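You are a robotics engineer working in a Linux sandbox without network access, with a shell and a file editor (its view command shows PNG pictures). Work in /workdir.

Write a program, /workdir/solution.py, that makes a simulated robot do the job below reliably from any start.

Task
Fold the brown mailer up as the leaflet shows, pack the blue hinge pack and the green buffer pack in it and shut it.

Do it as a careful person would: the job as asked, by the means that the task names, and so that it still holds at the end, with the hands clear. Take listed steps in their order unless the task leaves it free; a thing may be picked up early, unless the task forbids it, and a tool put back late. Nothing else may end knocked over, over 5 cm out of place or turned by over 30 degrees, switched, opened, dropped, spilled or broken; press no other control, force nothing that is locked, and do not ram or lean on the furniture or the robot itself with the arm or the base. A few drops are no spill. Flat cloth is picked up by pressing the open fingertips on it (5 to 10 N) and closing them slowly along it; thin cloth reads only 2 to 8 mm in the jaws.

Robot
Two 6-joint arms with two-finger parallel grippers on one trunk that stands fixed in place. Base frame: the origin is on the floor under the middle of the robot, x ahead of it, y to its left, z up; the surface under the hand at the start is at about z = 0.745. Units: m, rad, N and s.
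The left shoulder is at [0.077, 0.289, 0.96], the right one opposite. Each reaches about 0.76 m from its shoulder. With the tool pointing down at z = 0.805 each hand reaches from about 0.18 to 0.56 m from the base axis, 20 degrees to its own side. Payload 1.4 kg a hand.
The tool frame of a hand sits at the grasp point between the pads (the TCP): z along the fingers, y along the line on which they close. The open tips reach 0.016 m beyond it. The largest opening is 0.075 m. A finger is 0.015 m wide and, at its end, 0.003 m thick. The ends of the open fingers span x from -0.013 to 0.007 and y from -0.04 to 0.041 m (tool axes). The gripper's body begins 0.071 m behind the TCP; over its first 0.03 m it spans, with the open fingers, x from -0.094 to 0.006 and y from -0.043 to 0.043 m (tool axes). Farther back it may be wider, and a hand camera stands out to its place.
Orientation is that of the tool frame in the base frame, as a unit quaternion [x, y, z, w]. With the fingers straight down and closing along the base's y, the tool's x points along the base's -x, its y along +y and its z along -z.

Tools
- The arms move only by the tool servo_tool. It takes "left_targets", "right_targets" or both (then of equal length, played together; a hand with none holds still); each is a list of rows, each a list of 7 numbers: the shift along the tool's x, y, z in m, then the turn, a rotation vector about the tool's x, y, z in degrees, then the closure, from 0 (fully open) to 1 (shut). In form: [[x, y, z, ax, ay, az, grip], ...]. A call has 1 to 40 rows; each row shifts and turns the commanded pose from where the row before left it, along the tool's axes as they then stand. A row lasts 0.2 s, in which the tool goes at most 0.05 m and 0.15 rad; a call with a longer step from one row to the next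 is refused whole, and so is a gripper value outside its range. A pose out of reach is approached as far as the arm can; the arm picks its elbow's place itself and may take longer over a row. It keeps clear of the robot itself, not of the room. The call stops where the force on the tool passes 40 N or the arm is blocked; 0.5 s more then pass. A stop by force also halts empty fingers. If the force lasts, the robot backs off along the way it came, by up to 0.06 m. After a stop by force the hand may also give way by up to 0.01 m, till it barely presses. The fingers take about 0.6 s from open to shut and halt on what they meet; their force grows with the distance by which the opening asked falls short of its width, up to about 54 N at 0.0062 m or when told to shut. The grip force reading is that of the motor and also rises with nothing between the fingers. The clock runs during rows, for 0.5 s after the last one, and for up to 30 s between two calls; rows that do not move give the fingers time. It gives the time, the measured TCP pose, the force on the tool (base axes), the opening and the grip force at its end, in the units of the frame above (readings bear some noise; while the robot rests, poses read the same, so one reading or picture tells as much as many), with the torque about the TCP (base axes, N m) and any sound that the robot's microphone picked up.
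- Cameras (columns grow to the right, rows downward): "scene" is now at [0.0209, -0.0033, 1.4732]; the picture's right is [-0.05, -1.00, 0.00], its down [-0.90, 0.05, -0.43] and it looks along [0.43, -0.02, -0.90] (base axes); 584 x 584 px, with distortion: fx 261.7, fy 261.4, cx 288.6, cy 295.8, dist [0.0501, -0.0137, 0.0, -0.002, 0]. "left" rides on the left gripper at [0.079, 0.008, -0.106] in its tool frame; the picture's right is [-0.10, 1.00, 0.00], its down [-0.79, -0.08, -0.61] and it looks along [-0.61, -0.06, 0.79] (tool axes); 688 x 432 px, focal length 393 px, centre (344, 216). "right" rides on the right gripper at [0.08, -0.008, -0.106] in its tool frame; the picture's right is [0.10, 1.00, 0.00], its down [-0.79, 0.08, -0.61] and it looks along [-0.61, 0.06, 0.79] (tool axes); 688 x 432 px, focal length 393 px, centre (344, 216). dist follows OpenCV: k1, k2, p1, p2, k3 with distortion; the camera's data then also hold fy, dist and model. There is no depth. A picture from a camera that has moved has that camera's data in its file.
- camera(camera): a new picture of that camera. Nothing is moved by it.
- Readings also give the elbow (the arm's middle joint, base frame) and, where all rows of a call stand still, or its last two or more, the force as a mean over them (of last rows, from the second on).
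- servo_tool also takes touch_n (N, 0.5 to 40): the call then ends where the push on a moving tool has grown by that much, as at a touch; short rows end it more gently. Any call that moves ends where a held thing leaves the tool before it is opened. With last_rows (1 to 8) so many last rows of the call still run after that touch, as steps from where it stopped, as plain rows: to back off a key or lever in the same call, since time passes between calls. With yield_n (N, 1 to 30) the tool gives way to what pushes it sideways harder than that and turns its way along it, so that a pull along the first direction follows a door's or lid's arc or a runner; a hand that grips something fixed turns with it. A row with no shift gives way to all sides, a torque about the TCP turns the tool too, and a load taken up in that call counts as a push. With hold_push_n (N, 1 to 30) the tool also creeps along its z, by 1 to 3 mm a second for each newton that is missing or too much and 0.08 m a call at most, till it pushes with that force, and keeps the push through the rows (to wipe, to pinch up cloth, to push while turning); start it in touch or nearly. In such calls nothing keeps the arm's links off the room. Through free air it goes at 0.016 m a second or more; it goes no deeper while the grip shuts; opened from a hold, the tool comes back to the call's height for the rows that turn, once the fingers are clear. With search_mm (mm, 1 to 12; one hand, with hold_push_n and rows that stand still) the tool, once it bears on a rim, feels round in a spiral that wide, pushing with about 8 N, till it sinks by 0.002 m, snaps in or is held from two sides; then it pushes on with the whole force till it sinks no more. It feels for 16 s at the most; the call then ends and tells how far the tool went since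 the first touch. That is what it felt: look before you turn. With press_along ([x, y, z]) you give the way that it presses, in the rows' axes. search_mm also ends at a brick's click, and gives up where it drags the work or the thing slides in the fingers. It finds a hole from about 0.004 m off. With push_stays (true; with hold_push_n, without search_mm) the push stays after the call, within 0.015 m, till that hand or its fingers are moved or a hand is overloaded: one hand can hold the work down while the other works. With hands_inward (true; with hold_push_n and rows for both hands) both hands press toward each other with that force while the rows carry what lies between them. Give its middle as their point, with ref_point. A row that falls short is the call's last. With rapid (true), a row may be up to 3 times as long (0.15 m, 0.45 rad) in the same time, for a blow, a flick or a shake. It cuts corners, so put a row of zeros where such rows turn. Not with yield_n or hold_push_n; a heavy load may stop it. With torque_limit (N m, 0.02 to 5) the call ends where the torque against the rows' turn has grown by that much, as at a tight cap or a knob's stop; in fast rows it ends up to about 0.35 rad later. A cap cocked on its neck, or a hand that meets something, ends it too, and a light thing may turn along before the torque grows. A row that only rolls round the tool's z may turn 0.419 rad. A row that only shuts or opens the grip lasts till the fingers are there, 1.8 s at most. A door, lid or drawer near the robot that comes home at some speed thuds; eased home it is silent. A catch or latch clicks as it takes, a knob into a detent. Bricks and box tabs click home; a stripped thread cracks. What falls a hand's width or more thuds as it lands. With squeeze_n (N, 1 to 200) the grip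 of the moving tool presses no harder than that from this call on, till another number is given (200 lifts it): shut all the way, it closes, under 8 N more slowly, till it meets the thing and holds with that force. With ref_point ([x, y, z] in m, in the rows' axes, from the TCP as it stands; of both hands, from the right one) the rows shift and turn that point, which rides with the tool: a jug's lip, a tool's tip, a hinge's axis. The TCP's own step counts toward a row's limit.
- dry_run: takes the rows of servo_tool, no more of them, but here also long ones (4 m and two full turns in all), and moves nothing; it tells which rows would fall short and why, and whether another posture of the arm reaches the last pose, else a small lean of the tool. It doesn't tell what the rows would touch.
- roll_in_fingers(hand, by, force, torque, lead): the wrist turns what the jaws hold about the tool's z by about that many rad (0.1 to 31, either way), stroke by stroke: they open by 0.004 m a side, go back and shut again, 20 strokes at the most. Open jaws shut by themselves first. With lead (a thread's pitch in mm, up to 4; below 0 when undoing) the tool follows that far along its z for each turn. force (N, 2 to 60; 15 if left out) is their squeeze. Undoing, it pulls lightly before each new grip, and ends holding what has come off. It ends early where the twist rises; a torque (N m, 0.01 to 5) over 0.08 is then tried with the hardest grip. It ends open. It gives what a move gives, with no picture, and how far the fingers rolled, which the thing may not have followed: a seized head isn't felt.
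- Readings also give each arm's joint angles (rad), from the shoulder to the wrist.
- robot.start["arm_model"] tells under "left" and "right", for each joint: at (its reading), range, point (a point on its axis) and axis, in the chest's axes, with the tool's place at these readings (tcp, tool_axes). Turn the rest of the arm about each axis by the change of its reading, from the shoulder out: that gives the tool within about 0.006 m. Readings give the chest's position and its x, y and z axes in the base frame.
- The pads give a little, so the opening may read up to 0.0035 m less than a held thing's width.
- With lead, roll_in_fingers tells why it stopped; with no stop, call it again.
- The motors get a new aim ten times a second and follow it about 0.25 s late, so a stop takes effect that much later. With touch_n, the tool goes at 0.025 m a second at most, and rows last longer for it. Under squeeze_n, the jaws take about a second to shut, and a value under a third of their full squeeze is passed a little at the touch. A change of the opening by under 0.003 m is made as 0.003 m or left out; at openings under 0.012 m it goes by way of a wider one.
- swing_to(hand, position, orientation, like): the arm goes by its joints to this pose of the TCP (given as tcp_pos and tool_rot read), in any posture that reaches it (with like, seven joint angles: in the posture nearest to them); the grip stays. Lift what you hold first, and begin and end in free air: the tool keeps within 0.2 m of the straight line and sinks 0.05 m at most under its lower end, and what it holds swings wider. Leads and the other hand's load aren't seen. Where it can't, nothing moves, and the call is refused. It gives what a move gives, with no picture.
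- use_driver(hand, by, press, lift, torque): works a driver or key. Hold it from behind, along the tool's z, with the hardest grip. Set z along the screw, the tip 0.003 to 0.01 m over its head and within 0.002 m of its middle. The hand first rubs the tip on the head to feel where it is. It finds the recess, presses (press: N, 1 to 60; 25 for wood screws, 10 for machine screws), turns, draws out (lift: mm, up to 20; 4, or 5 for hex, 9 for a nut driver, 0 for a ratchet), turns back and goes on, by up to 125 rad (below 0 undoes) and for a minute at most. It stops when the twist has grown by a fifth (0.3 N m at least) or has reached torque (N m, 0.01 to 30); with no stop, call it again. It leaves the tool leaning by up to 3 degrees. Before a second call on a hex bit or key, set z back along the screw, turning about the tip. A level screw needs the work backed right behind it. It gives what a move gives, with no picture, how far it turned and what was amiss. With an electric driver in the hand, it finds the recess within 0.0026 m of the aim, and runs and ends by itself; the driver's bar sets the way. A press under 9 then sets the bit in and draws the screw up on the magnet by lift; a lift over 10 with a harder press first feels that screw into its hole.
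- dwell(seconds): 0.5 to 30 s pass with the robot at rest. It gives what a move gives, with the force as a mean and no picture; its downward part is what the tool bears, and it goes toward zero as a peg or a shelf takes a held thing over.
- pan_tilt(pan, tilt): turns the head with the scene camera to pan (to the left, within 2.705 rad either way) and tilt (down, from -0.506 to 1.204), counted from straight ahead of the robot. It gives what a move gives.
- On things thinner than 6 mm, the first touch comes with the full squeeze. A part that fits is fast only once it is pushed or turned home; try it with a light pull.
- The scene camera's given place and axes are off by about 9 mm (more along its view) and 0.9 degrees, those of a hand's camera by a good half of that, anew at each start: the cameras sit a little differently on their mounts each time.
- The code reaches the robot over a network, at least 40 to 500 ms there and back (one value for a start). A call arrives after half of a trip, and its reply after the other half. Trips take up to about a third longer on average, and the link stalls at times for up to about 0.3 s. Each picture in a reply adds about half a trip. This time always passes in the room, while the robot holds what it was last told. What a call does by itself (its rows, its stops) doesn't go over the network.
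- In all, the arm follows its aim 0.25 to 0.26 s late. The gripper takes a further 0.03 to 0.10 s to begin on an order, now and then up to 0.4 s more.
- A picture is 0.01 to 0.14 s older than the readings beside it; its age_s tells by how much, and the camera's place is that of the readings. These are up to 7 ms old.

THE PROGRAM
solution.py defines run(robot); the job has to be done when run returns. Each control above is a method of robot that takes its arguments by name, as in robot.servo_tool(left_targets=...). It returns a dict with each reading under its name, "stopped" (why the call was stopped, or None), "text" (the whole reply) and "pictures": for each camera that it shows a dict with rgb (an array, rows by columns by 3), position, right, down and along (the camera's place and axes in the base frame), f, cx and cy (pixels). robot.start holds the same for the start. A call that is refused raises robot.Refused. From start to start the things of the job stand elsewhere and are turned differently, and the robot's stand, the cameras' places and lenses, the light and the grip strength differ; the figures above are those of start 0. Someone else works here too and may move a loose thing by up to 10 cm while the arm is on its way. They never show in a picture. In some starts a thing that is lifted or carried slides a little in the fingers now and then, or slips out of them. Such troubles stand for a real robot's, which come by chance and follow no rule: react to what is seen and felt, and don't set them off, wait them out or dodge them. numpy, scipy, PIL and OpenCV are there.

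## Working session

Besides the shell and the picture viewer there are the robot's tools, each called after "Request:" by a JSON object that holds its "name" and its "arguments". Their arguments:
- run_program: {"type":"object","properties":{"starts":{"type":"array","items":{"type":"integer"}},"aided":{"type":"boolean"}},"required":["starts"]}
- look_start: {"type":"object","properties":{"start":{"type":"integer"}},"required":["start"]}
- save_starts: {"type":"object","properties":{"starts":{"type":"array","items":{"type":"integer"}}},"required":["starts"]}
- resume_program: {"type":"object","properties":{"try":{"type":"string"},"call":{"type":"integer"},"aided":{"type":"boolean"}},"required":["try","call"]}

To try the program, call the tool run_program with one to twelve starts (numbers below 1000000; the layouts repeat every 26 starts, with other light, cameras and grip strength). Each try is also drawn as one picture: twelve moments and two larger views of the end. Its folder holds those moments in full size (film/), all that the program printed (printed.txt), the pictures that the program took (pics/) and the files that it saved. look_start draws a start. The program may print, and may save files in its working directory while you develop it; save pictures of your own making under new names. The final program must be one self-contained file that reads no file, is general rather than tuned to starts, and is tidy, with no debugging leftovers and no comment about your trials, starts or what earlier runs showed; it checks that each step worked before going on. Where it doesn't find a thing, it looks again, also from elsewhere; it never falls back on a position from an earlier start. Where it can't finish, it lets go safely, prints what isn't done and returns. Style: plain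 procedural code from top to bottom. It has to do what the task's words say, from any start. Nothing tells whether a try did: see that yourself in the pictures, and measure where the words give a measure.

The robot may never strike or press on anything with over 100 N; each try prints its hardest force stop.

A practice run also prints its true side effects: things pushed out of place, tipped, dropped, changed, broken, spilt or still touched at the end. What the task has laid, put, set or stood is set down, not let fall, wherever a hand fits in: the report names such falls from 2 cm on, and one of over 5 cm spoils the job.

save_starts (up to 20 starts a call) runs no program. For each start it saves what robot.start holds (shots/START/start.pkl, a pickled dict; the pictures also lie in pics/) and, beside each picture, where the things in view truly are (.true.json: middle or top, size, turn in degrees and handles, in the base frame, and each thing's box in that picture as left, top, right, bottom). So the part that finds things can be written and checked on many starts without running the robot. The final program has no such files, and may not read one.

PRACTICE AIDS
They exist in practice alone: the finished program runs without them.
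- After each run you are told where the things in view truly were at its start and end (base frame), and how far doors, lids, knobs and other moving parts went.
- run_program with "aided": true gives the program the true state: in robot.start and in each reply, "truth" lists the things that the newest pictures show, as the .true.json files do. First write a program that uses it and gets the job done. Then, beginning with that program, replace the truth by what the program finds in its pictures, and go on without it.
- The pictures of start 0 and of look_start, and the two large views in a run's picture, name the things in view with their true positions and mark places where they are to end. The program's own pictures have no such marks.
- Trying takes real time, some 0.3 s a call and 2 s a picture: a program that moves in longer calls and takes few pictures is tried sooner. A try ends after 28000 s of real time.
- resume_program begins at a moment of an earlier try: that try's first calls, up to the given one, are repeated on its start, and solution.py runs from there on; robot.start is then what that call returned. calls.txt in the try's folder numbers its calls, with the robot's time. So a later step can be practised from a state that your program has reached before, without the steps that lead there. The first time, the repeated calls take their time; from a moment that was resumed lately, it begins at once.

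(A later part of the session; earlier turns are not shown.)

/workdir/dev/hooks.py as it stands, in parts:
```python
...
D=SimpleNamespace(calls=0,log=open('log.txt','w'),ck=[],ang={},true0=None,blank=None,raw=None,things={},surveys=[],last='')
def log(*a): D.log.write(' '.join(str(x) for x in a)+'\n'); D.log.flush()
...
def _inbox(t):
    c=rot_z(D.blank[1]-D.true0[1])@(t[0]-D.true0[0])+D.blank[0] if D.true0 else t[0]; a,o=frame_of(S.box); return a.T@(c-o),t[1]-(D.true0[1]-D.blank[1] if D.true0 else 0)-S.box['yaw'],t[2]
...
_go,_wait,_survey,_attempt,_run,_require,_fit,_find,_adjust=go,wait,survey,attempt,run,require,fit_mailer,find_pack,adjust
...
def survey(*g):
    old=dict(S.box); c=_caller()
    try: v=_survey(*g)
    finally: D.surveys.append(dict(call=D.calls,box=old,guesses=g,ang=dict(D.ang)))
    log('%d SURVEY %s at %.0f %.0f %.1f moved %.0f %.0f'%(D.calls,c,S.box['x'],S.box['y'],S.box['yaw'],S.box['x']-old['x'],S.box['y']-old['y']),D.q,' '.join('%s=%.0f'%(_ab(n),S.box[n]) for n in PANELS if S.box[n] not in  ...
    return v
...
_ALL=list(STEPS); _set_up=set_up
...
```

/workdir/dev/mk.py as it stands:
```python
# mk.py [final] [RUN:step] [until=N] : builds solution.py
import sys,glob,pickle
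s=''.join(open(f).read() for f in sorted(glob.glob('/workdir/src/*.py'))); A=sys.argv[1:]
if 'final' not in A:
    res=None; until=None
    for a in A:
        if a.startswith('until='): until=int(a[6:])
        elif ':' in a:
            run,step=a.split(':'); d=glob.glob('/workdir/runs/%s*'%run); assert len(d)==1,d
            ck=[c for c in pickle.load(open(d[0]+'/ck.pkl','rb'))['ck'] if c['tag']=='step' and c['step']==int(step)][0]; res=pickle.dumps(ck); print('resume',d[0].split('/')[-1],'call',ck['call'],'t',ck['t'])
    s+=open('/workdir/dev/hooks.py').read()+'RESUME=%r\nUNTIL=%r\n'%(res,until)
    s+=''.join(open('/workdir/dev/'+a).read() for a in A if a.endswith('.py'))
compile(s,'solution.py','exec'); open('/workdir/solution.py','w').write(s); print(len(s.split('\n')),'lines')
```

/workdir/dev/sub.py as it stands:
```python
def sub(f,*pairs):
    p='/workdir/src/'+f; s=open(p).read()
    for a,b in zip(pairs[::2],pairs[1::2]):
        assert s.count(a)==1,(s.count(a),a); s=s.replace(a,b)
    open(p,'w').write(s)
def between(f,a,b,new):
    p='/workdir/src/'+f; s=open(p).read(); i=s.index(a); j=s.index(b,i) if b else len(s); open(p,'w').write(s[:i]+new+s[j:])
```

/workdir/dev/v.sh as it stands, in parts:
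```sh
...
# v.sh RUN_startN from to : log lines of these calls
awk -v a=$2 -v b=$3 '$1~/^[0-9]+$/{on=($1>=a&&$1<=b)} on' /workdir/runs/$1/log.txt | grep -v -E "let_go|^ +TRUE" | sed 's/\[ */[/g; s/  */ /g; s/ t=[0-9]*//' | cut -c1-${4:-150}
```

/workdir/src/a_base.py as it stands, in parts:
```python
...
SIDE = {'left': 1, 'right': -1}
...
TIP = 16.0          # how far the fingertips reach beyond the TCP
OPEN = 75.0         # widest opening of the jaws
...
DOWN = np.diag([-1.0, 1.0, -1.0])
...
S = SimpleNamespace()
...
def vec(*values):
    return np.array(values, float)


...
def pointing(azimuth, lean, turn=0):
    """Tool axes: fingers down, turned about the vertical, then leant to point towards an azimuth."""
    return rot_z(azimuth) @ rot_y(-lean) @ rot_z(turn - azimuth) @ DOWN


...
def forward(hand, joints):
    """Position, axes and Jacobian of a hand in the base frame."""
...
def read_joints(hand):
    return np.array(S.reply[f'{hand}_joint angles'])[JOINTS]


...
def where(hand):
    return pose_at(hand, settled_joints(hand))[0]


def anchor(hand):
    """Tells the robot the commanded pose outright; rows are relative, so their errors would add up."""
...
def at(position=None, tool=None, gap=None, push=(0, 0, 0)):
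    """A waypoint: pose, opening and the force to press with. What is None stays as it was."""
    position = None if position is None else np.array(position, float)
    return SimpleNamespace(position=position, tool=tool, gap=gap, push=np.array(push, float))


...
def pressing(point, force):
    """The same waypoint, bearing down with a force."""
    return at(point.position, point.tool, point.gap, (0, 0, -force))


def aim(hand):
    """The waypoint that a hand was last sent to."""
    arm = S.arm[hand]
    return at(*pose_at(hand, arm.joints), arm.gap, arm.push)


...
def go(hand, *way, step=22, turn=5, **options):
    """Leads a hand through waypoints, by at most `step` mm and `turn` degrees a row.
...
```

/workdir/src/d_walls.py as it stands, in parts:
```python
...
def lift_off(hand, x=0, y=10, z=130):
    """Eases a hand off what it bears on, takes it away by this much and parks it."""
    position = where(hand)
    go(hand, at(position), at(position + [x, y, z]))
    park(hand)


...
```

Request:
{"name": "resume_program", "arguments": {"try": "063_start20", "call": 281, "aided": true}}

```text
start 20: the program ran to its end; ended at 1145 s after 250 calls; force stops 0; side effects: none; picture: runs/066_start20/film.png
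truly, at the start (base frame, m): brown mailer middle [0.425, -0.025, 0.746], turned -90.0 degrees; blue hinge pack middle [0.471, 0.326, 0.755], turned -110.0 degrees; brown mailer inside top [0.429, -0.025, 0.748], turned -90.0 degrees; green buffer pack middle [0.493, -0.383, 0.754], turned -87.0 degrees; brown mailer right front ear middle [0.326, -0.16, 0.746], turned to -0.0 degrees (shut 90.0, open 0.0); brown mailer front wall middle [0.325, -0.025, 0.746], turned to 0.0 degrees (shut 90.0, open 0.0); brown mailer right outer wall middle [0.425, -0.167, 0.746], turned to 0.0 degrees (shut 90.0, open 0.0); brown mailer right wall top middle [0.425, -0.205, 0.746], turned to 0.0 degrees (shut 90.0, open 0.0); brown mailer right inner wall middle [0.425, -0.242, 0.746], turned to 0.0 degrees (shut 90.0, open 0.0); brown mailer right back ear middle [0.524, -0.16, 0.746], turned to 0.0 degrees (shut 90.0, open 0.0); brown mailer left front ear middle [0.326, 0.11, 0.746], turned to -0.0 degrees (shut 90.0, open 0.0); brown mailer back wall middle [0.526, -0.025, 0.746], turned to -0.0 degrees (shut 90.0, open 0.0); brown mailer left outer wall middle [0.425, 0.117, 0.746], turned to 0.0 degrees (shut 90.0, open 0.0); brown mailer left wall top middle [0.425, 0.155, 0.746], turned to 0.0 degrees (shut 90.0, open 0.0); brown mailer right lid wing middle [0.626, -0.148, 0.746], turned to 0.0 degrees (shut 90.0, open 0.0); brown mailer left back ear middle [0.524, 0.11, 0.746], turned to 0.0 degrees (shut 90.0, open 0.0)
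truly, at the end (base frame, m): brown mailer middle [0.407, 0.001, 0.746], turned -91.0 degrees; blue hinge pack middle [0.398, 0.218, 0.755], turned -89.0 degrees; brown mailer inside top [0.411, 0.001, 0.748], turned -91.0 degrees; green buffer pack middle [0.493, -0.383, 0.754], turned -87.0 degrees; brown mailer left wall top middle [0.409, 0.106, 0.815], turned to 86.5 degrees (shut 90.0, open 0.0); brown mailer left lid wing middle [0.478, 0.122, 0.881], turned to -0.2 degrees (shut 90.0, open 0.0); brown mailer right lid wing middle [0.473, -0.123, 0.881], turned to 0.0 degrees (shut 90.0, open 0.0); brown mailer right wall top middle [0.405, -0.104, 0.815], turned to 89.8 degrees (shut 90.0, open 0.0); brown mailer left outer wall middle [0.409, 0.11, 0.781], turned to 89.6 degrees (shut 90.0, open 0.0); brown mailer right outer wall middle [0.405, -0.107, 0.781], turned to 89.6 degrees (shut 90.0, open 0.0); brown mailer left inner wall middle [0.409, 0.103, 0.781], turned to 92.9 degrees (shut 90.0, open 0.0); brown mailer right inner wall middle [0.405, -0.1, 0.781], turned to 89.6 degrees (shut 90.0, open 0.0); brown mailer front wall middle [0.34, 0.002, 0.78], turned to 89.2 degrees (shut 90.0, open 0.0); brown mailer tuck flap middle [0.476, 0.0, 0.975], turned to 0.0 degrees (shut 90.0, open 0.0); brown mailer lid middle [0.475, 0.0, 0.879], turned to 0.1 degrees (shut 90.0, open 0.0)
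truly, parts that move: brown mailer right front ear turns from 90 (shut) to 0 (open) degrees: -0 at the start, -4.4 to 154.1 on the way, 89.6 at the end; brown mailer front wall turns from 90 (shut) to 0 (open) degrees: 0 at the start, 0 to 136.9 on the way, 89.2 at the end; brown mailer right outer wall turns from 90 (shut) to 0 (open) degrees: 0 at the start, 0 to 90.4 on the way, 89.6 at the end; brown mailer right wall top turns from 90 (shut) to 0 (open) degrees: 0 at the start, 0 to 98.8 on the way, 89.8 at the end; brown mailer right inner wall turns from 90 (shut) to 0 (open) degrees: 0 at the start, 0 to 107.8 on the way, 89.6 at the end; brown mailer right back ear turns from 90 (shut) to 0 (open) degrees: 0 at the start, -1 to 150.2 on the way, 89.6 at the end; brown mailer left front ear turns from 90 (shut) to 0 (open) degrees: -0 at the start, -3.2 to 123.1 on the way, 89.6 at the end; brown mailer back wall turns from 90 (shut) to 0 (open) degrees: -0 at the start, -0 to 142.1 on the way, 89.2 at the end
Not done, because dropped: packing the blue hinge pack, packing the green buffer pack
```

```bash
cd /workdir; grep -v -E "let_go|TRUE|park:|SURVEY|take_pack|look_closely" runs/066*/log.txt | sed 's/\[ */[/g; s/  */ /g; s/ t=[0-9]*//' | cut -c1-140 | head -150
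```

```text
== STEP 8 pack blue hinge pack call 281
284 SPOT blue [56.3 320.5] true [60.1 326.4 9. ] -19 0
284 SPOT green [86.8 -375.3] true [91.8 -382.2 8. ] 4 0
287 PACK blue hinge pack scene [480.7 325.5 -18.3] true (array([478.5, 327.4, 753.5]), 160, 0)
287 SPOT blue [56.8 320.3] true [60.3 326.3 9. ] -19 0
291 PACK blue hinge pack left [477.4 330.3 160.4] true (array([478.5, 327.4, 753.5]), 160, 0)
295 PACK blue hinge pack left [476.9 328.8 -19.3] true (array([479.5, 328.4, 754.5]), 160, 0)
295 INJAWS [3.3 -1. ] true [5.9 -1.4 5.5] 0
296 l put_in:15 [-14 231 31] e [-6 1 -4] 1 F [0 1 -1] op 54 | box [0 1 0] -0 
297 PACK blue hinge pack left [408.6 230.3 175.9] true (array([407.2, 230.9, 778.5]), 179, 1)
297 INJAWS [4.8 -2.2] true [3.4 -1.6 3.5] 1
DROP (20, 165, 60)
298 l put_in:17 [14 167 55] e [-6 2 -5] 1 F [-1 1 -1] op 54 | box [0 1 0] -0 
299 l put_in:17 [14 167 55] e [-6 2 -5] 1 F [-1 0 0] op 75 | box [0 1 0] -0 
300 l put_in:17 [-8 166 110] e [0 1 0] 0 F [1 0 -1] op 75 | box [0 1 0] -0 
311 SPOT blue [14.1 164.5] true [16.9 166.6 9. ] 1 0
311 SPOT green [87.3 -375.3] true [92.7 -382.1 8. ] 4 0
314 PACK blue hinge pack scene [438. 168.5 -0.8] true (array([435.6, 168.1, 753.5]), 0, 0)
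314 SPOT blue [14.6 164.5] true [17. 166.5 9. ] 1 0
317 l drag_pack:2 [19 167 74] e [-1 0 -1] 0 F [-1 -1 1] op 0 | box [0 0 0] 0 
318 l drag_pack:4 [18 167 59] e [-2 0 -1] 0 F [-1 0 0] op 0 | box [0 0 0] 0 
319 l drag_pack:4 [18 166 48] e [-1 -1 0] 0 F [-1 1 1] op 0 | box [0 0 0] 0 
320 l drag_pack:4 [17 166 35] e [-2 -1 -1] 0 F [-2 0 1] op 0 | box [0 0 0] 0 
321 l drag_pack:4 [17 166 24] e [-2 -1 0] 0 F [0 0 0] op 0 | box [0 0 0] 0 
322 l drag_pack:4 [17 164 19] e [-2 -3 7] 2 F [-2 0 4] op 0 | box [0 0 0] 0 
323 l drag_pack:7 [-9 309 3] e [1 9 -17] 4 F [-1 -1 2] op 0 | box [0 0 0] 0 
324 l drag_pack:8 [-13 299 2] e [-2 8 -18] 4 F [1 1 -1] op 0 | box [0 0 0] 0 
325 l lift_off:3 [-28 299 113] e [0 0 1] 0 F [1 1 -1] op 0 | box [0 0 0] 0 
329 PACK blue hinge pack scene [437.8 173.2 -1.1] true (array([434.6, 172.1, 753.5]), 1, 0)
329 SPOT blue [14.3 169.2] true [16.1 170.6 9. ] 2 0
332 l drag_pack:2 [18 173 75] e [-2 1 0] 0 F [0 0 1] op 0 | box [0 0 0] 0 
333 l drag_pack:4 [17 171 60] e [-3 0 0] 0 F [0 0 0] op 0 | box [0 0 0] 0 
334 l drag_pack:4 [17 171 49] e [-3 0 1] 0 F [-1 0 1] op 0 | box [0 0 0] 0 
335 l drag_pack:4 [17 171 35] e [-3 0 -1] 0 F [0 1 1] op 0 | box [0 0 0] 0 
336 l drag_pack:4 [17 171 24] e [-3 -1 0] 0 F [0 0 1] op 0 | box [0 0 0] 0 
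337 l drag_pack:4 [16 168 19] e [-3 -3 7] 1 F [-2 0 3] op 0 | box [0 0 0] 0 
338 l drag_pack:7 [-11 310 3] e [-1 10 -17] 4 F [-1 -2 0] op 0 | box [0 0 0] 0 
339 l drag_pack:8 [-11 298 3] e [-2 8 -17] 4 F [1 1 -1] op 0 | box [0 0 0] 0 
340 l lift_off:3 [-27 299 114] e [0 1 2] 0 F [0 -1 -1] op 0 | box [0 0 0] 0 
344 PACK blue hinge pack scene [437.8 174.8 0.2] true (array([434.6, 175.1, 753.5]), 2, 0)
344 SPOT blue [13.9 170.9] true [16.1 173.7 9. ] 3 0
347 l drag_pack:2 [18 173 75] e [-2 -1 0] 0 F [0 1 1] op 0 | box [0 0 0] 0 
348 l drag_pack:4 [17 173 61] e [-2 -1 1] 0 F [0 0 1] op 0 | box [0 0 0] 0 
349 l drag_pack:4 [16 173 48] e [-3 -1 0] 0 F [-2 -1 1] op 0 | box [0 0 0] 0 
350 l drag_pack:4 [17 173 37] e [-2 -1 1] 0 F [0 0 0] op 0 | box [0 0 0] 0 
351 l drag_pack:4 [17 173 25] e [-2 -1 1] 0 F [1 0 0] op 0 | box [0 0 0] 0 
352 l drag_pack:4 [16 171 20] e [-3 -3 8] 1 F [-2 1 3] op 0 | box [0 0 0] 0 
353 l drag_pack:7 [-11 308 3] e [-1 8 -17] 4 F [-1 -1 0] op 0 | box [0 0 0] 0 
354 l drag_pack:8 [-14 299 1] e [-4 7 -19] 3 F [0 0 0] op 0 | box [0 0 0] 0 
355 l lift_off:3 [-30 299 112] e [-1 0 1] 0 F [1 0 -1] op 0 | box [0 0 0] 0 
365 SPOT blue [13. 174.] true [15.5 175.5 9. ] 3 0
365 SPOT green [87.9 -375.3] true [93. -382.1 8. ] 4 0
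368 PACK blue hinge pack scene [437.7 177.5 0.3] true (array([434.6, 177.1, 753.5]), 2, 0)
368 SPOT blue [13.1 174.3] true [15.6 175.8 9. ] 3 0
371 l drag_pack:2 [17 176 76] e [-2 0 1] 0 F [0 -1 1] op 0 | box [0 1 0] 0 
372 l drag_pack:4 [17 176 61] e [-1 0 1] 0 F [0 0 2] op 0 | box [0 1 0] 0 
373 l drag_pack:4 [17 175 49] e [-2 -1 1] 0 F [1 0 1] op 0 | box [0 1 0] 0 
374 l drag_pack:4 [18 175 38] e [-1 -1 2] 0 F [-1 1 1] op 0 | box [0 1 0] 0 
375 l drag_pack:4 [16 175 26] e [-3 -1 2] 0 F [0 0 0] op 0 | box [0 1 0] 0 
376 l drag_pack:4 [16 173 19] e [-2 -3 7] 1 F [0 1 2] op 0 | box [0 1 0] 0 
377 l drag_pack:7 [-11 307 4] e [-1 7 -16] 4 F [-2 -2 1] op 0 | box [0 1 0] 0 
378 l drag_pack:8 [-12 300 3] e [-4 7 -17] 4 F [1 2 -2] op 0 | box [0 1 0] 0 
379 l lift_off:3 [-28 299 117] e [-1 -1 4] 0 F [1 0 -1] op 0 | box [0 1 0] 0 
383 PACK blue hinge pack scene [437.1 180.8 0.7] true (array([433.5, 181.1, 753.5]), 3, 0)
383 SPOT blue [12.7 177.5] true [14.7 179.7 9. ] 4 0
386 l drag_pack:2 [17 178 78] e [-1 -1 3] 0 F [0 0 1] op 0 | box [0 0 0] 0 
387 l drag_pack:4 [15 178 62] e [-3 -1 2] 0 F [0 0 0] op 0 | box [0 0 0] 0 
388 l drag_pack:4 [16 178 49] e [-3 -1 1] 0 F [-1 0 1] op 0 | box [0 0 0] 0 
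389 l drag_pack:4 [15 178 38] e [-3 -1 2] 0 F [0 0 2] op 0 | box [0 0 0] 0 
390 l drag_pack:4 [16 178 27] e [-3 -1 3] 0 F [0 0 1] op 0 | box [0 0 0] 0 
391 l drag_pack:4 [16 177 20] e [-2 -3 8] 1 F [-1 0 2] op 0 | box [0 0 0] 0 
392 l drag_pack:7 [-11 306 5] e [-1 6 -15] 4 F [0 0 -1] op 0 | box [0 0 0] 0 
393 l drag_pack:8 [-12 300 3] e [-3 7 -17] 4 F [1 0 0] op 0 | box [0 0 0] 0 
394 l lift_off:3 [-28 298 117] e [-1 -2 3] 0 F [-1 -1 -1] op 0 | box [0 0 0] 0 
398 PACK blue hinge pack scene [436.3 184.1 1.9] true (array([433.5, 184.1, 753.5]), 4, 0)
398 SPOT blue [12.6 180. ] true [14.9 182.6 9. ] 5 0
401 l drag_pack:2 [15 180 78] e [-2 -2 3] 0 F [0 0 1] op 0 | box [0 0 0] 0 
402 l drag_pack:4 [15 180 63] e [-3 -3 3] 0 F [0 0 2] op 0 | box [0 0 0] 0 
403 l drag_pack:4 [15 180 50] e [-3 -3 2] 1 F [-1 0 0] op 0 | box [0 0 0] 0 
404 l drag_pack:4 [14 178 39] e [-4 -4 3] 0 F [-2 1 1] op 0 | box [0 0 0] 0 
405 l drag_pack:4 [15 179 27] e [-3 -3 3] 0 F [0 1 1] op 0 | box [0 0 0] 0 
406 l drag_pack:4 [15 178 20] e [-2 -5 8] 1 F [-1 0 2] op 0 | box [0 0 0] 0 
407 l drag_pack:7 [-12 306 6] e [-2 6 -14] 4 F [-2 0 1] op 0 | box [0 0 0] 0 
408 l drag_pack:8 [-11 300 4] e [-3 6 -16] 4 F [0 1 -1] op 0 | box [0 0 0] 0 
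409 l lift_off:3 [-27 298 118] e [-1 -2 4] 0 F [0 0 -1] op 0 | box [0 0 0] 0 
419 SPOT blue [7.7 191.9] true [10.9 194.5 9. ] 1 0
419 SPOT green [87.8 -375.3] true [93.1 -382.1 8. ] 4 0
422 PACK blue hinge pack scene [431.4 195.6 0. ] true (array([429.4, 196.1, 753.5]), 0, 0)
422 SPOT blue [7. 191.8] true [10.1 194.5 9. ] 1 0
425 l drag_pack:2 [9 191 77] e [-3 -3 2] 0 F [1 0 0] op 0 | box [0 0 0] 0 
426 l drag_pack:4 [9 191 63] e [-3 -3 3] 0 F [0 0 0] op 0 | box [0 0 0] 0 
427 l drag_pack:4 [8 191 51] e [-4 -3 3] 1 F [-1 -1 2] op 0 | box [0 0 0] 0 
428 l drag_pack:4 [8 191 39] e [-4 -3 3] 1 F [0 0 1] op 0 | box [0 0 0] 0 
429 l drag_pack:4 [8 191 26] e [-4 -3 2] 1 F [0 0 1] op 0 | box [0 0 0] 0 
430 l drag_pack:4 [8 189 20] e [-4 -5 8] 1 F [1 1 2] op 0 | box [0 0 0] 0 
431 l drag_pack:7 [-12 306 6] e [-2 6 -14] 4 F [-1 0 2] op 0 | box [0 0 0] 0 
432 l drag_pack:8 [-11 299 6] e [-3 5 -14] 3 F [0 0 -1] op 0 | box [0 0 0] 0 
433 l lift_off:3 [-28 296 120] e [-2 -3 5] 0 F [0 -1 -1] op 0 | box [0 0 0] 0 
437 PACK blue hinge pack scene [429.9 209.3 177.6] true (array([428.3, 210.1, 753.5]), 0, 0)
437 SPOT blue [5.7 205.3] true [8.9 208.5 9. ] 1 0
440 l drag_pack:2 [7 204 77] e [-4 -4 2] 0 F [0 0 1] op 0 | box [0 0 0] 0 
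441 l drag_pack:4 [6 204 64] e [-4 -4 4] 1 F [1 0 0] op 0 | box [0 0 0] 0 
442 l drag_pack:4 [7 204 51] e [-4 -4 3] 1 F [-1 1 1] op 0 | box [0 0 0] 0 
443 l drag_pack:4 [6 204 39] e [-4 -4 3] 1 F [-1 0 1] op 0 | box [0 0 0] 0 
444 l drag_pack:4 [6 204 26] e [-5 -4 2] 1 F [1 0 1] op 0 | box [0 0 0] 0 
445 l drag_pack:4 [6 202 20] e [-5 -5 8] 1 F [-1 0 2] op 0 | box [0 0 0] 0 
446 l drag_pack:7 [-12 305 6] e [-2 5 -14] 4 F [-2 -1 0] op 0 | box [0 0 0] 0 
447 l drag_pack:8 [-10 302 5] e [-2 6 -15] 4 F [1 0 0] op 0 | box [0 0 0] 0 
448 l lift_off:3 [-28 299 120] e [-3 -3 5] 1 F [0 0 -2] op 0 | box [0 0 0] 0 
452 PACK blue hinge pack scene [429.9 212.5 178. ] true (array([427.3, 213.1, 753.5]), 0, 0)
452 SPOT blue [5.7 207.9] true [8. 211.5 9. ] 1 0
455 l drag_pack:2 [7 208 78] e [-4 -3 3] 0 F [2 1 1] op 0 | box [0 0 0] 0 
456 l drag_pack:4 [7 208 63] e [-4 -3 3] 0 F [0 0 1] op 0 | box [0 0 0] 0 
457 l drag_pack:4 [6 208 51] e [-4 -3 3] 0 F [-1 0 1] op 0 | box [0 0 0] 0 
458 l drag_pack:4 [6 207 38] e [-5 -3 2] 0 F [-1 0 1] op 0 | box [0 0 0] 0 
459 l drag_pack:4 [5 207 25] e [-6 -4 1] 1 F [-1 1 1] op 0 | box [0 0 0] 0 
460 l drag_pack:4 [5 205 20] e [-5 -5 8] 1 F [-2 -1 2] op 0 | box [0 0 0] 0 
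461 l drag_pack:7 [-12 306 5] e [-2 6 -15] 4 F [-1 -1 1] op 0 | box [0 0 0] 0 
462 l drag_pack:8 [-12 299 6] e [-4 6 -14] 4 F [1 0 0] op 0 | box [0 0 0] 0 
463 l lift_off:3 [-30 298 119] e [-3 -1 3] 0 F [0 0 0] op 0 | box [0 0 0] 0 
473 SPOT blue [5.5 212.4] true [8.4 216.6 9. ] 0 0
473 SPOT green [87.5 -375.2] true [92.9 -382. 8. ] 4 0
476 PACK blue hinge pack scene [429. 216.6 178.6] true (array([427.3, 218.1, 753.5]), 179, 0)
476 SPOT blue [5.3 212.2] true [8.4 216.4 9. ] -0 0
479 l drag_pack:2 [5 212 77] e [-5 -3 2] 1 F [0 1 1] op 0 | box [0 0 0] -0 
480 l drag_pack:4 [3 211 59] e [-7 -4 -1] 1 F [-2 0 0] op 0 | box [0 0 0] -0 
481 l drag_pack:4 [6 212 51] e [-5 -3 3] 1 F [0 -1 1] op 0 | box [0 0 0] -0 
482 l drag_pack:4 [5 212 38] e [-5 -3 2] 1 F [-1 0 1] op 0 | box [0 0 0] -0 
483 l drag_pack:4 [4 212 25] e [-6 -3 1] 1 F [0 0 0] op 0 | box [0 0 0] -0 
484 l drag_pack:4 [5 210 20] e [-5 -5 8] 1 F [0 0 2] op 0 | box [0 0 0] -0 
485 l drag_pack:7 [-13 306 4] e [-3 6 -16] 4 F [-1 0 0] op 0 | box [0 0 0] -0 
486 l drag_pack:8 [-9 301 4] e [-2 7 -16] 4 F [0 0 1] op 0 | box [0 0 0] -0 
487 l lift_off:3 [-28 299 117] e [-3 -2 4] 1 F [2 1 0] op 0 | box [0 0 0] -0 
491 PACK blue hinge pack scene [428.9 220.8 178. ] true (array([426.2, 222.1, 753.5]), 179, 0)
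491 SPOT blue [4.6 216.3] true [6.7 220.4 9. ] 0 0
494 l drag_pack:2 [5 217 77] e [-5 -2 2] 1 F [0 1 1] op 0 | box [0 0 0] 0 
495 l drag_pack:4 [4 217 62] e [-5 -2 2] 1 F [0 0 -1] op 0 | box [0 0 0] 0 
496 l drag_pack:4 [4 217 50] e [-6 -2 2] 1 F [-1 -1 0] op 0 | box [0 0 0] 0 
497 l drag_pack:4 [4 217 38] e [-6 -2 2] 1 F [0 1 0] op 0 | box [0 0 0] 0 
498 l drag_pack:4 [4 217 25] e [-5 -2 1] 1 F [1 1 0] op 0 | box [0 0 0] 0 
499 l drag_pack:4 [5 215 20] e [-5 -4 8] 1 F [-1 0 1] op 0 | box [0 0 0] 0 
500 l drag_pack:7 [-13 307 4] e [-3 7 -16] 3 F [-1 -1 0] op 0 | box [0 0 0] 0 
501 l drag_pack:8 [-10 299 3] e [-3 7 -17] 3 F [0 0 0] op 0 | box [0 0 0] 0 
502 l lift_off:3 [-28 299 116] e [-3 -1 3] 0 F [1 1 -1] op 0 | box [0 0 0] 0 
506 PACK blue hinge pack scene [427.4 226.6 -2.3] true (array([426.2, 228.1, 753.5]), 179, 0)
506 SPOT blue [3.8 221.9] true [7.1 226.2 9. ] 0 0
510 PACK blue hinge pack left [426. 229.8 -0.9] true (array([426.2, 228.1, 753.5]), 179, 0)
514 PACK blue hinge pack left [422.5 226.2 -3.8] true (array([426.2, 226.1, 754.5]), 179, 0)
514 INJAWS [3. -1.9] true [6.8 -2. 1.9] 0
515 l put_in:15 [-19 230 32] e [-11 0 -3] 2 F [-1 2 -1] op 54 | box [0 0 0] 0 
```

```bash
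cd /workdir; cat > /tmp/e.py <<'EOF'
import sys; sys.path.insert(0,'/workdir/dev')
from sub import *
between('a_base.py','def take_measured_pose','def at(','''def anchor(hand):
    """Tells the robot the commanded pose outright; rows are relative, so their errors would add up."""
    position, tool = S.arm[hand].command
    with suppress(S.robot.Refused):
        S.reply = S.robot.swing_to(hand=hand, position=((position - TIP * tool[:, 2]) / 1000).tolist(),
                                   orientation=Rotation.from_matrix(tool).as_quat().tolist(),
                                   like=list(S.reply[f'{hand}_joint angles']))


def take_measured_pose(hand):
    """Makes the measured pose the commanded one, as the robot does after a stop."""
    arm = S.arm[hand]
    arm.joints = arm.pressed = read_joints(hand)
    arm.way, arm.push = np.zeros(6), np.zeros(3)
    arm.command = forward(hand, arm.joints)[:2]
    anchor(hand)


''')
between('a_base.py',"    place = vec(290, SIDE","def pinch",'''    place = mirror @ axes.T @ (vec(290, SIDE[hand] * 400, 930) - origin)
    if np.linalg.norm(place - aim(hand).position) > 3:
        go(hand, at(place, mirror @ axes.T @ DOWN @ mirror, OPEN))
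        anchor(hand)


''')
EOF
python3 /tmp/e.py; sed -n '/^def anchor/,/^def at(/p;/^def park/,/^def pinch/p' src/a_base.py
cat > dev/x5.py <<'EOF'
def pack(name):
    hand='left'
    for k,(tag,tool,gap,force) in enumerate((('lean45',pointing(-90,45),0,14),('pitch28',pointing(0,28),0,5),('pitch28',pointing(0,28),0,12),('open',pointing(0,28),25,6),('open',pointing(0,28),25,12),('upright',pointing(0,0),0,8))):
        survey(); t=_inbox(D.things[name]); s=t[0][:2]; e=s+[0,-50 if s[1]>320 else 50]
        _go(hand,at((*s,100),tool,gap),at((*s,40))); _go(hand,at((*s,22)),pressing(at((*s,21)),force),step=4); f0=S.reply['left_ft_force']; p0=where(hand)
        _go(hand,pressing(at((*e,21)),force),step=4); f1=S.reply['left_ft_force']; p1=where(hand)
        lift_off(hand,-15,0,110); survey(); u=_inbox(D.things[name])
        log('DRAG',tag,gap,force,'asked',e-s,'hand',p1-p0,'pack',u[0]-t[0],'turn %.0f'%(u[1]-t[1]),f0,f1)
    raise KeyboardInterrupt
_ALL[8]=(_ALL[8][0],pack,*_ALL[8][2:])
EOF
python3 dev/mk.py 063_start20:8 until=9 x5.py
```

```text
def anchor(hand):
    """Tells the robot the commanded pose outright; rows are relative, so their errors would add up."""
    position, tool = S.arm[hand].command
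    with suppress(S.robot.Refused):
        S.reply = S.robot.swing_to(hand=hand, position=((position - TIP * tool[:, 2]) / 1000).tolist(),
                                   orientation=Rotation.from_matrix(tool).as_quat().tolist(),
                                   like=list(S.reply[f'{hand}_joint angles']))


def take_measured_pose(hand):
    """Makes the measured pose the commanded one, as the robot does after a stop."""
    arm = S.arm[hand]
    arm.joints = arm.pressed = read_joints(hand)
    arm.way, arm.push = np.zeros(6), np.zeros(3)
    arm.command = forward(hand, arm.joints)[:2]
    anchor(hand)


def at(position=None, tool=None, gap=None, push=(0, 0, 0)):
def park(hand):
    """Takes a hand out to its own side, clear of the mailer and of the scene camera's view of it."""
    axes, origin = frame_of(S.box)
    mirror = np.diag([1, SIDE[hand], 1])
    place = mirror @ axes.T @ (vec(290, SIDE[hand] * 400, 930) - origin)
    if np.linalg.norm(place - aim(hand).position) > 3:
        go(hand, at(place, mirror @ axes.T @ DOWN @ mirror, OPEN))
        anchor(hand)


def pinch(hand):
resume 063_start20 call 281 t 759.7
1649 lines
```

Request:
{"name": "resume_program", "arguments": {"try": "063_start20", "call": 281, "aided": true}}

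```text
start 20: the program did not end by itself; ended at 866 s after 52 calls; force stops 1, the hardest at 40 N; side effects: none; picture: runs/067_start20/film.png
truly, at the start (base frame, m): brown mailer middle [0.425, -0.025, 0.746], turned -90.0 degrees; blue hinge pack middle [0.471, 0.326, 0.755], turned -110.0 degrees; brown mailer inside top [0.429, -0.025, 0.748], turned -90.0 degrees; green buffer pack middle [0.493, -0.383, 0.754], turned -87.0 degrees; brown mailer right front ear middle [0.326, -0.16, 0.746], turned to -0.0 degrees (shut 90.0, open 0.0); brown mailer front wall middle [0.325, -0.025, 0.746], turned to 0.0 degrees (shut 90.0, open 0.0); brown mailer right outer wall middle [0.425, -0.167, 0.746], turned to 0.0 degrees (shut 90.0, open 0.0); brown mailer right wall top middle [0.425, -0.205, 0.746], turned to 0.0 degrees (shut 90.0, open 0.0); brown mailer right inner wall middle [0.425, -0.242, 0.746], turned to 0.0 degrees (shut 90.0, open 0.0); brown mailer right back ear middle [0.524, -0.16, 0.746], turned to 0.0 degrees (shut 90.0, open 0.0); brown mailer left front ear middle [0.326, 0.11, 0.746], turned to -0.0 degrees (shut 90.0, open 0.0); brown mailer back wall middle [0.526, -0.025, 0.746], turned to -0.0 degrees (shut 90.0, open 0.0); brown mailer left outer wall middle [0.425, 0.117, 0.746], turned to 0.0 degrees (shut 90.0, open 0.0); brown mailer left wall top middle [0.425, 0.155, 0.746], turned to 0.0 degrees (shut 90.0, open 0.0); brown mailer right lid wing middle [0.626, -0.148, 0.746], turned to 0.0 degrees (shut 90.0, open 0.0); brown mailer left back ear middle [0.524, 0.11, 0.746], turned to 0.0 degrees (shut 90.0, open 0.0)
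truly, at the end (base frame, m): brown mailer middle [0.407, 0.001, 0.746], turned -91.0 degrees; blue hinge pack middle [0.482, 0.294, 0.755], turned -124.0 degrees; brown mailer inside top [0.411, 0.001, 0.748], turned -91.0 degrees; green buffer pack middle [0.493, -0.383, 0.754], turned -87.0 degrees; brown mailer left lid wing middle [0.477, 0.122, 0.881], turned to -0.2 degrees (shut 90.0, open 0.0); brown mailer left wall top middle [0.408, 0.106, 0.815], turned to 86.5 degrees (shut 90.0, open 0.0); brown mailer right lid wing middle [0.473, -0.123, 0.881], turned to 0.0 degrees (shut 90.0, open 0.0); brown mailer left front ear middle [0.372, 0.107, 0.78], turned to 89.6 degrees (shut 90.0, open 0.0); brown mailer right wall top middle [0.405, -0.104, 0.815], turned to 89.8 degrees (shut 90.0, open 0.0); brown mailer left outer wall middle [0.408, 0.109, 0.781], turned to 89.6 degrees (shut 90.0, open 0.0); brown mailer right outer wall middle [0.405, -0.108, 0.781], turned to 89.6 degrees (shut 90.0, open 0.0); brown mailer left inner wall middle [0.408, 0.102, 0.781], turned to 92.9 degrees (shut 90.0, open 0.0); brown mailer right inner wall middle [0.405, -0.1, 0.781], turned to 89.6 degrees (shut 90.0, open 0.0); brown mailer front wall middle [0.34, 0.002, 0.78], turned to 89.2 degrees (shut 90.0, open 0.0); brown mailer tuck flap middle [0.476, 0.0, 0.975], turned to 0.0 degrees (shut 90.0, open 0.0); brown mailer lid middle [0.475, 0.0, 0.879], turned to 0.1 degrees (shut 90.0, open 0.0)
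truly, parts that move: brown mailer right front ear turns from 90 (shut) to 0 (open) degrees: -0 at the start, -0 to -0 on the way, -0 at the end; brown mailer front wall turns from 90 (shut) to 0 (open) degrees: 0 at the start, 0 to 89.2 on the way, 89.2 at the end; brown mailer right outer wall turns from 90 (shut) to 0 (open) degrees: 0 at the start, 0 to 89.6 on the way, 89.6 at the end; brown mailer right wall top turns from 90 (shut) to 0 (open) degrees: 0 at the start, 0 to 89.8 on the way, 89.8 at the end; brown mailer right inner wall turns from 90 (shut) to 0 (open) degrees: 0 at the start, 0 to 89.6 on the way, 89.6 at the end; brown mailer right back ear turns from 90 (shut) to 0 (open) degrees: 0 at the start, 0 to 0 on the way, 0 at the end; brown mailer left front ear turns from 90 (shut) to 0 (open) degrees: -0 at the start, -0 to 89.6 on the way, 89.6 at the end; brown mailer back wall turns from 90 (shut) to 0 (open) degrees: -0 at the start, -0 to 89.2 on the way, 89.2 at the end
Traceback (most recent call last):
  File "solution.py", line 1626, in run
    try: _run(Proxy(robot)); log('== END t=%.0f'%S.reply['time_s'],_state(True))
         ~~~~^^^^^^^^^^^^^^
  File "solution.py", line 1534, in run
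    trouble = attempt(*step)
  File "solution.py", line 1614, in attempt
    D.step=[i for i,s in enumerate(_ALL) if s[1:]==(step,*a)][0]; log('== STEP',D.step,step.__name__,*a,'call',D.calls,'t=%.0f'%S.reply['time_s']); checkpoint('step'); r=_attempt(step,*a)
                                                                                                                                                                          ~~~~~~~~^^^^^^^^^
  File "solution.py", line 1521, in attempt
    return step(*arguments)
  File "solution.py", line 1647, in pack
    raise KeyboardInterrupt
KeyboardInterrupt
```

```bash
cd /workdir; d=$(ls -d runs/*_start20 | tail -1); echo $d; grep -E "DRAG|REFUSED|park|  !" $d/log.txt | sed 's/\[ */[/g; s/  */ /g' | cut -c1-170
```

```text
runs/067_start20
DRAG lean45 0 14 asked [0. -50.] hand [2.2 -27.6 0.8] pack [3.2 -26. 0. ] turn -0 [2.5, 1.9, 14.9] [0.8, 5.6, 14.6]
DRAG pitch28 0 5 asked [0. 50.] hand [3.9 33.7 0.5] pack [2.2 30.1 0. ] turn -6 [-0.4, 0.1, 7.5] [0.2, -3.1, 4.3]
DRAG pitch28 0 12 asked [0. -50.] hand [0.8 -19.9 0.7] pack [0.2 -15.9 0. ] turn -0 [0.2, -0.1, 12.8] [0.6, 4.7, 11.0]
DRAG open 25 6 asked [0. 50.] hand [3.6 30.8 0.7] pack [2.9 29.1 0. ] turn -6 [-1.7, 1.0, 9.8] [-0.9, -3.6, 6.9]
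DRAG open 25 12 asked [0. -50.] hand [1.3 -23.5 1.8] pack [2. -20.7 0. ] turn 0 [-0.6, 0.2, 16.4] [0.4, 5.0, 10.2]
 ! 324 stopped in row 7 (left hand): the force on the tool passed its limit at 40 N (the readings are from after the stop); the commanded pose is now the measured one []
DRAG upright 0 8 asked [0. -50.] hand [1.7 -35. -0. ] pack [-0.1 -27.8 0. ] turn -2 [1.9, 0.7, 8.0] [-1.9, 2.5, 6.7]
```

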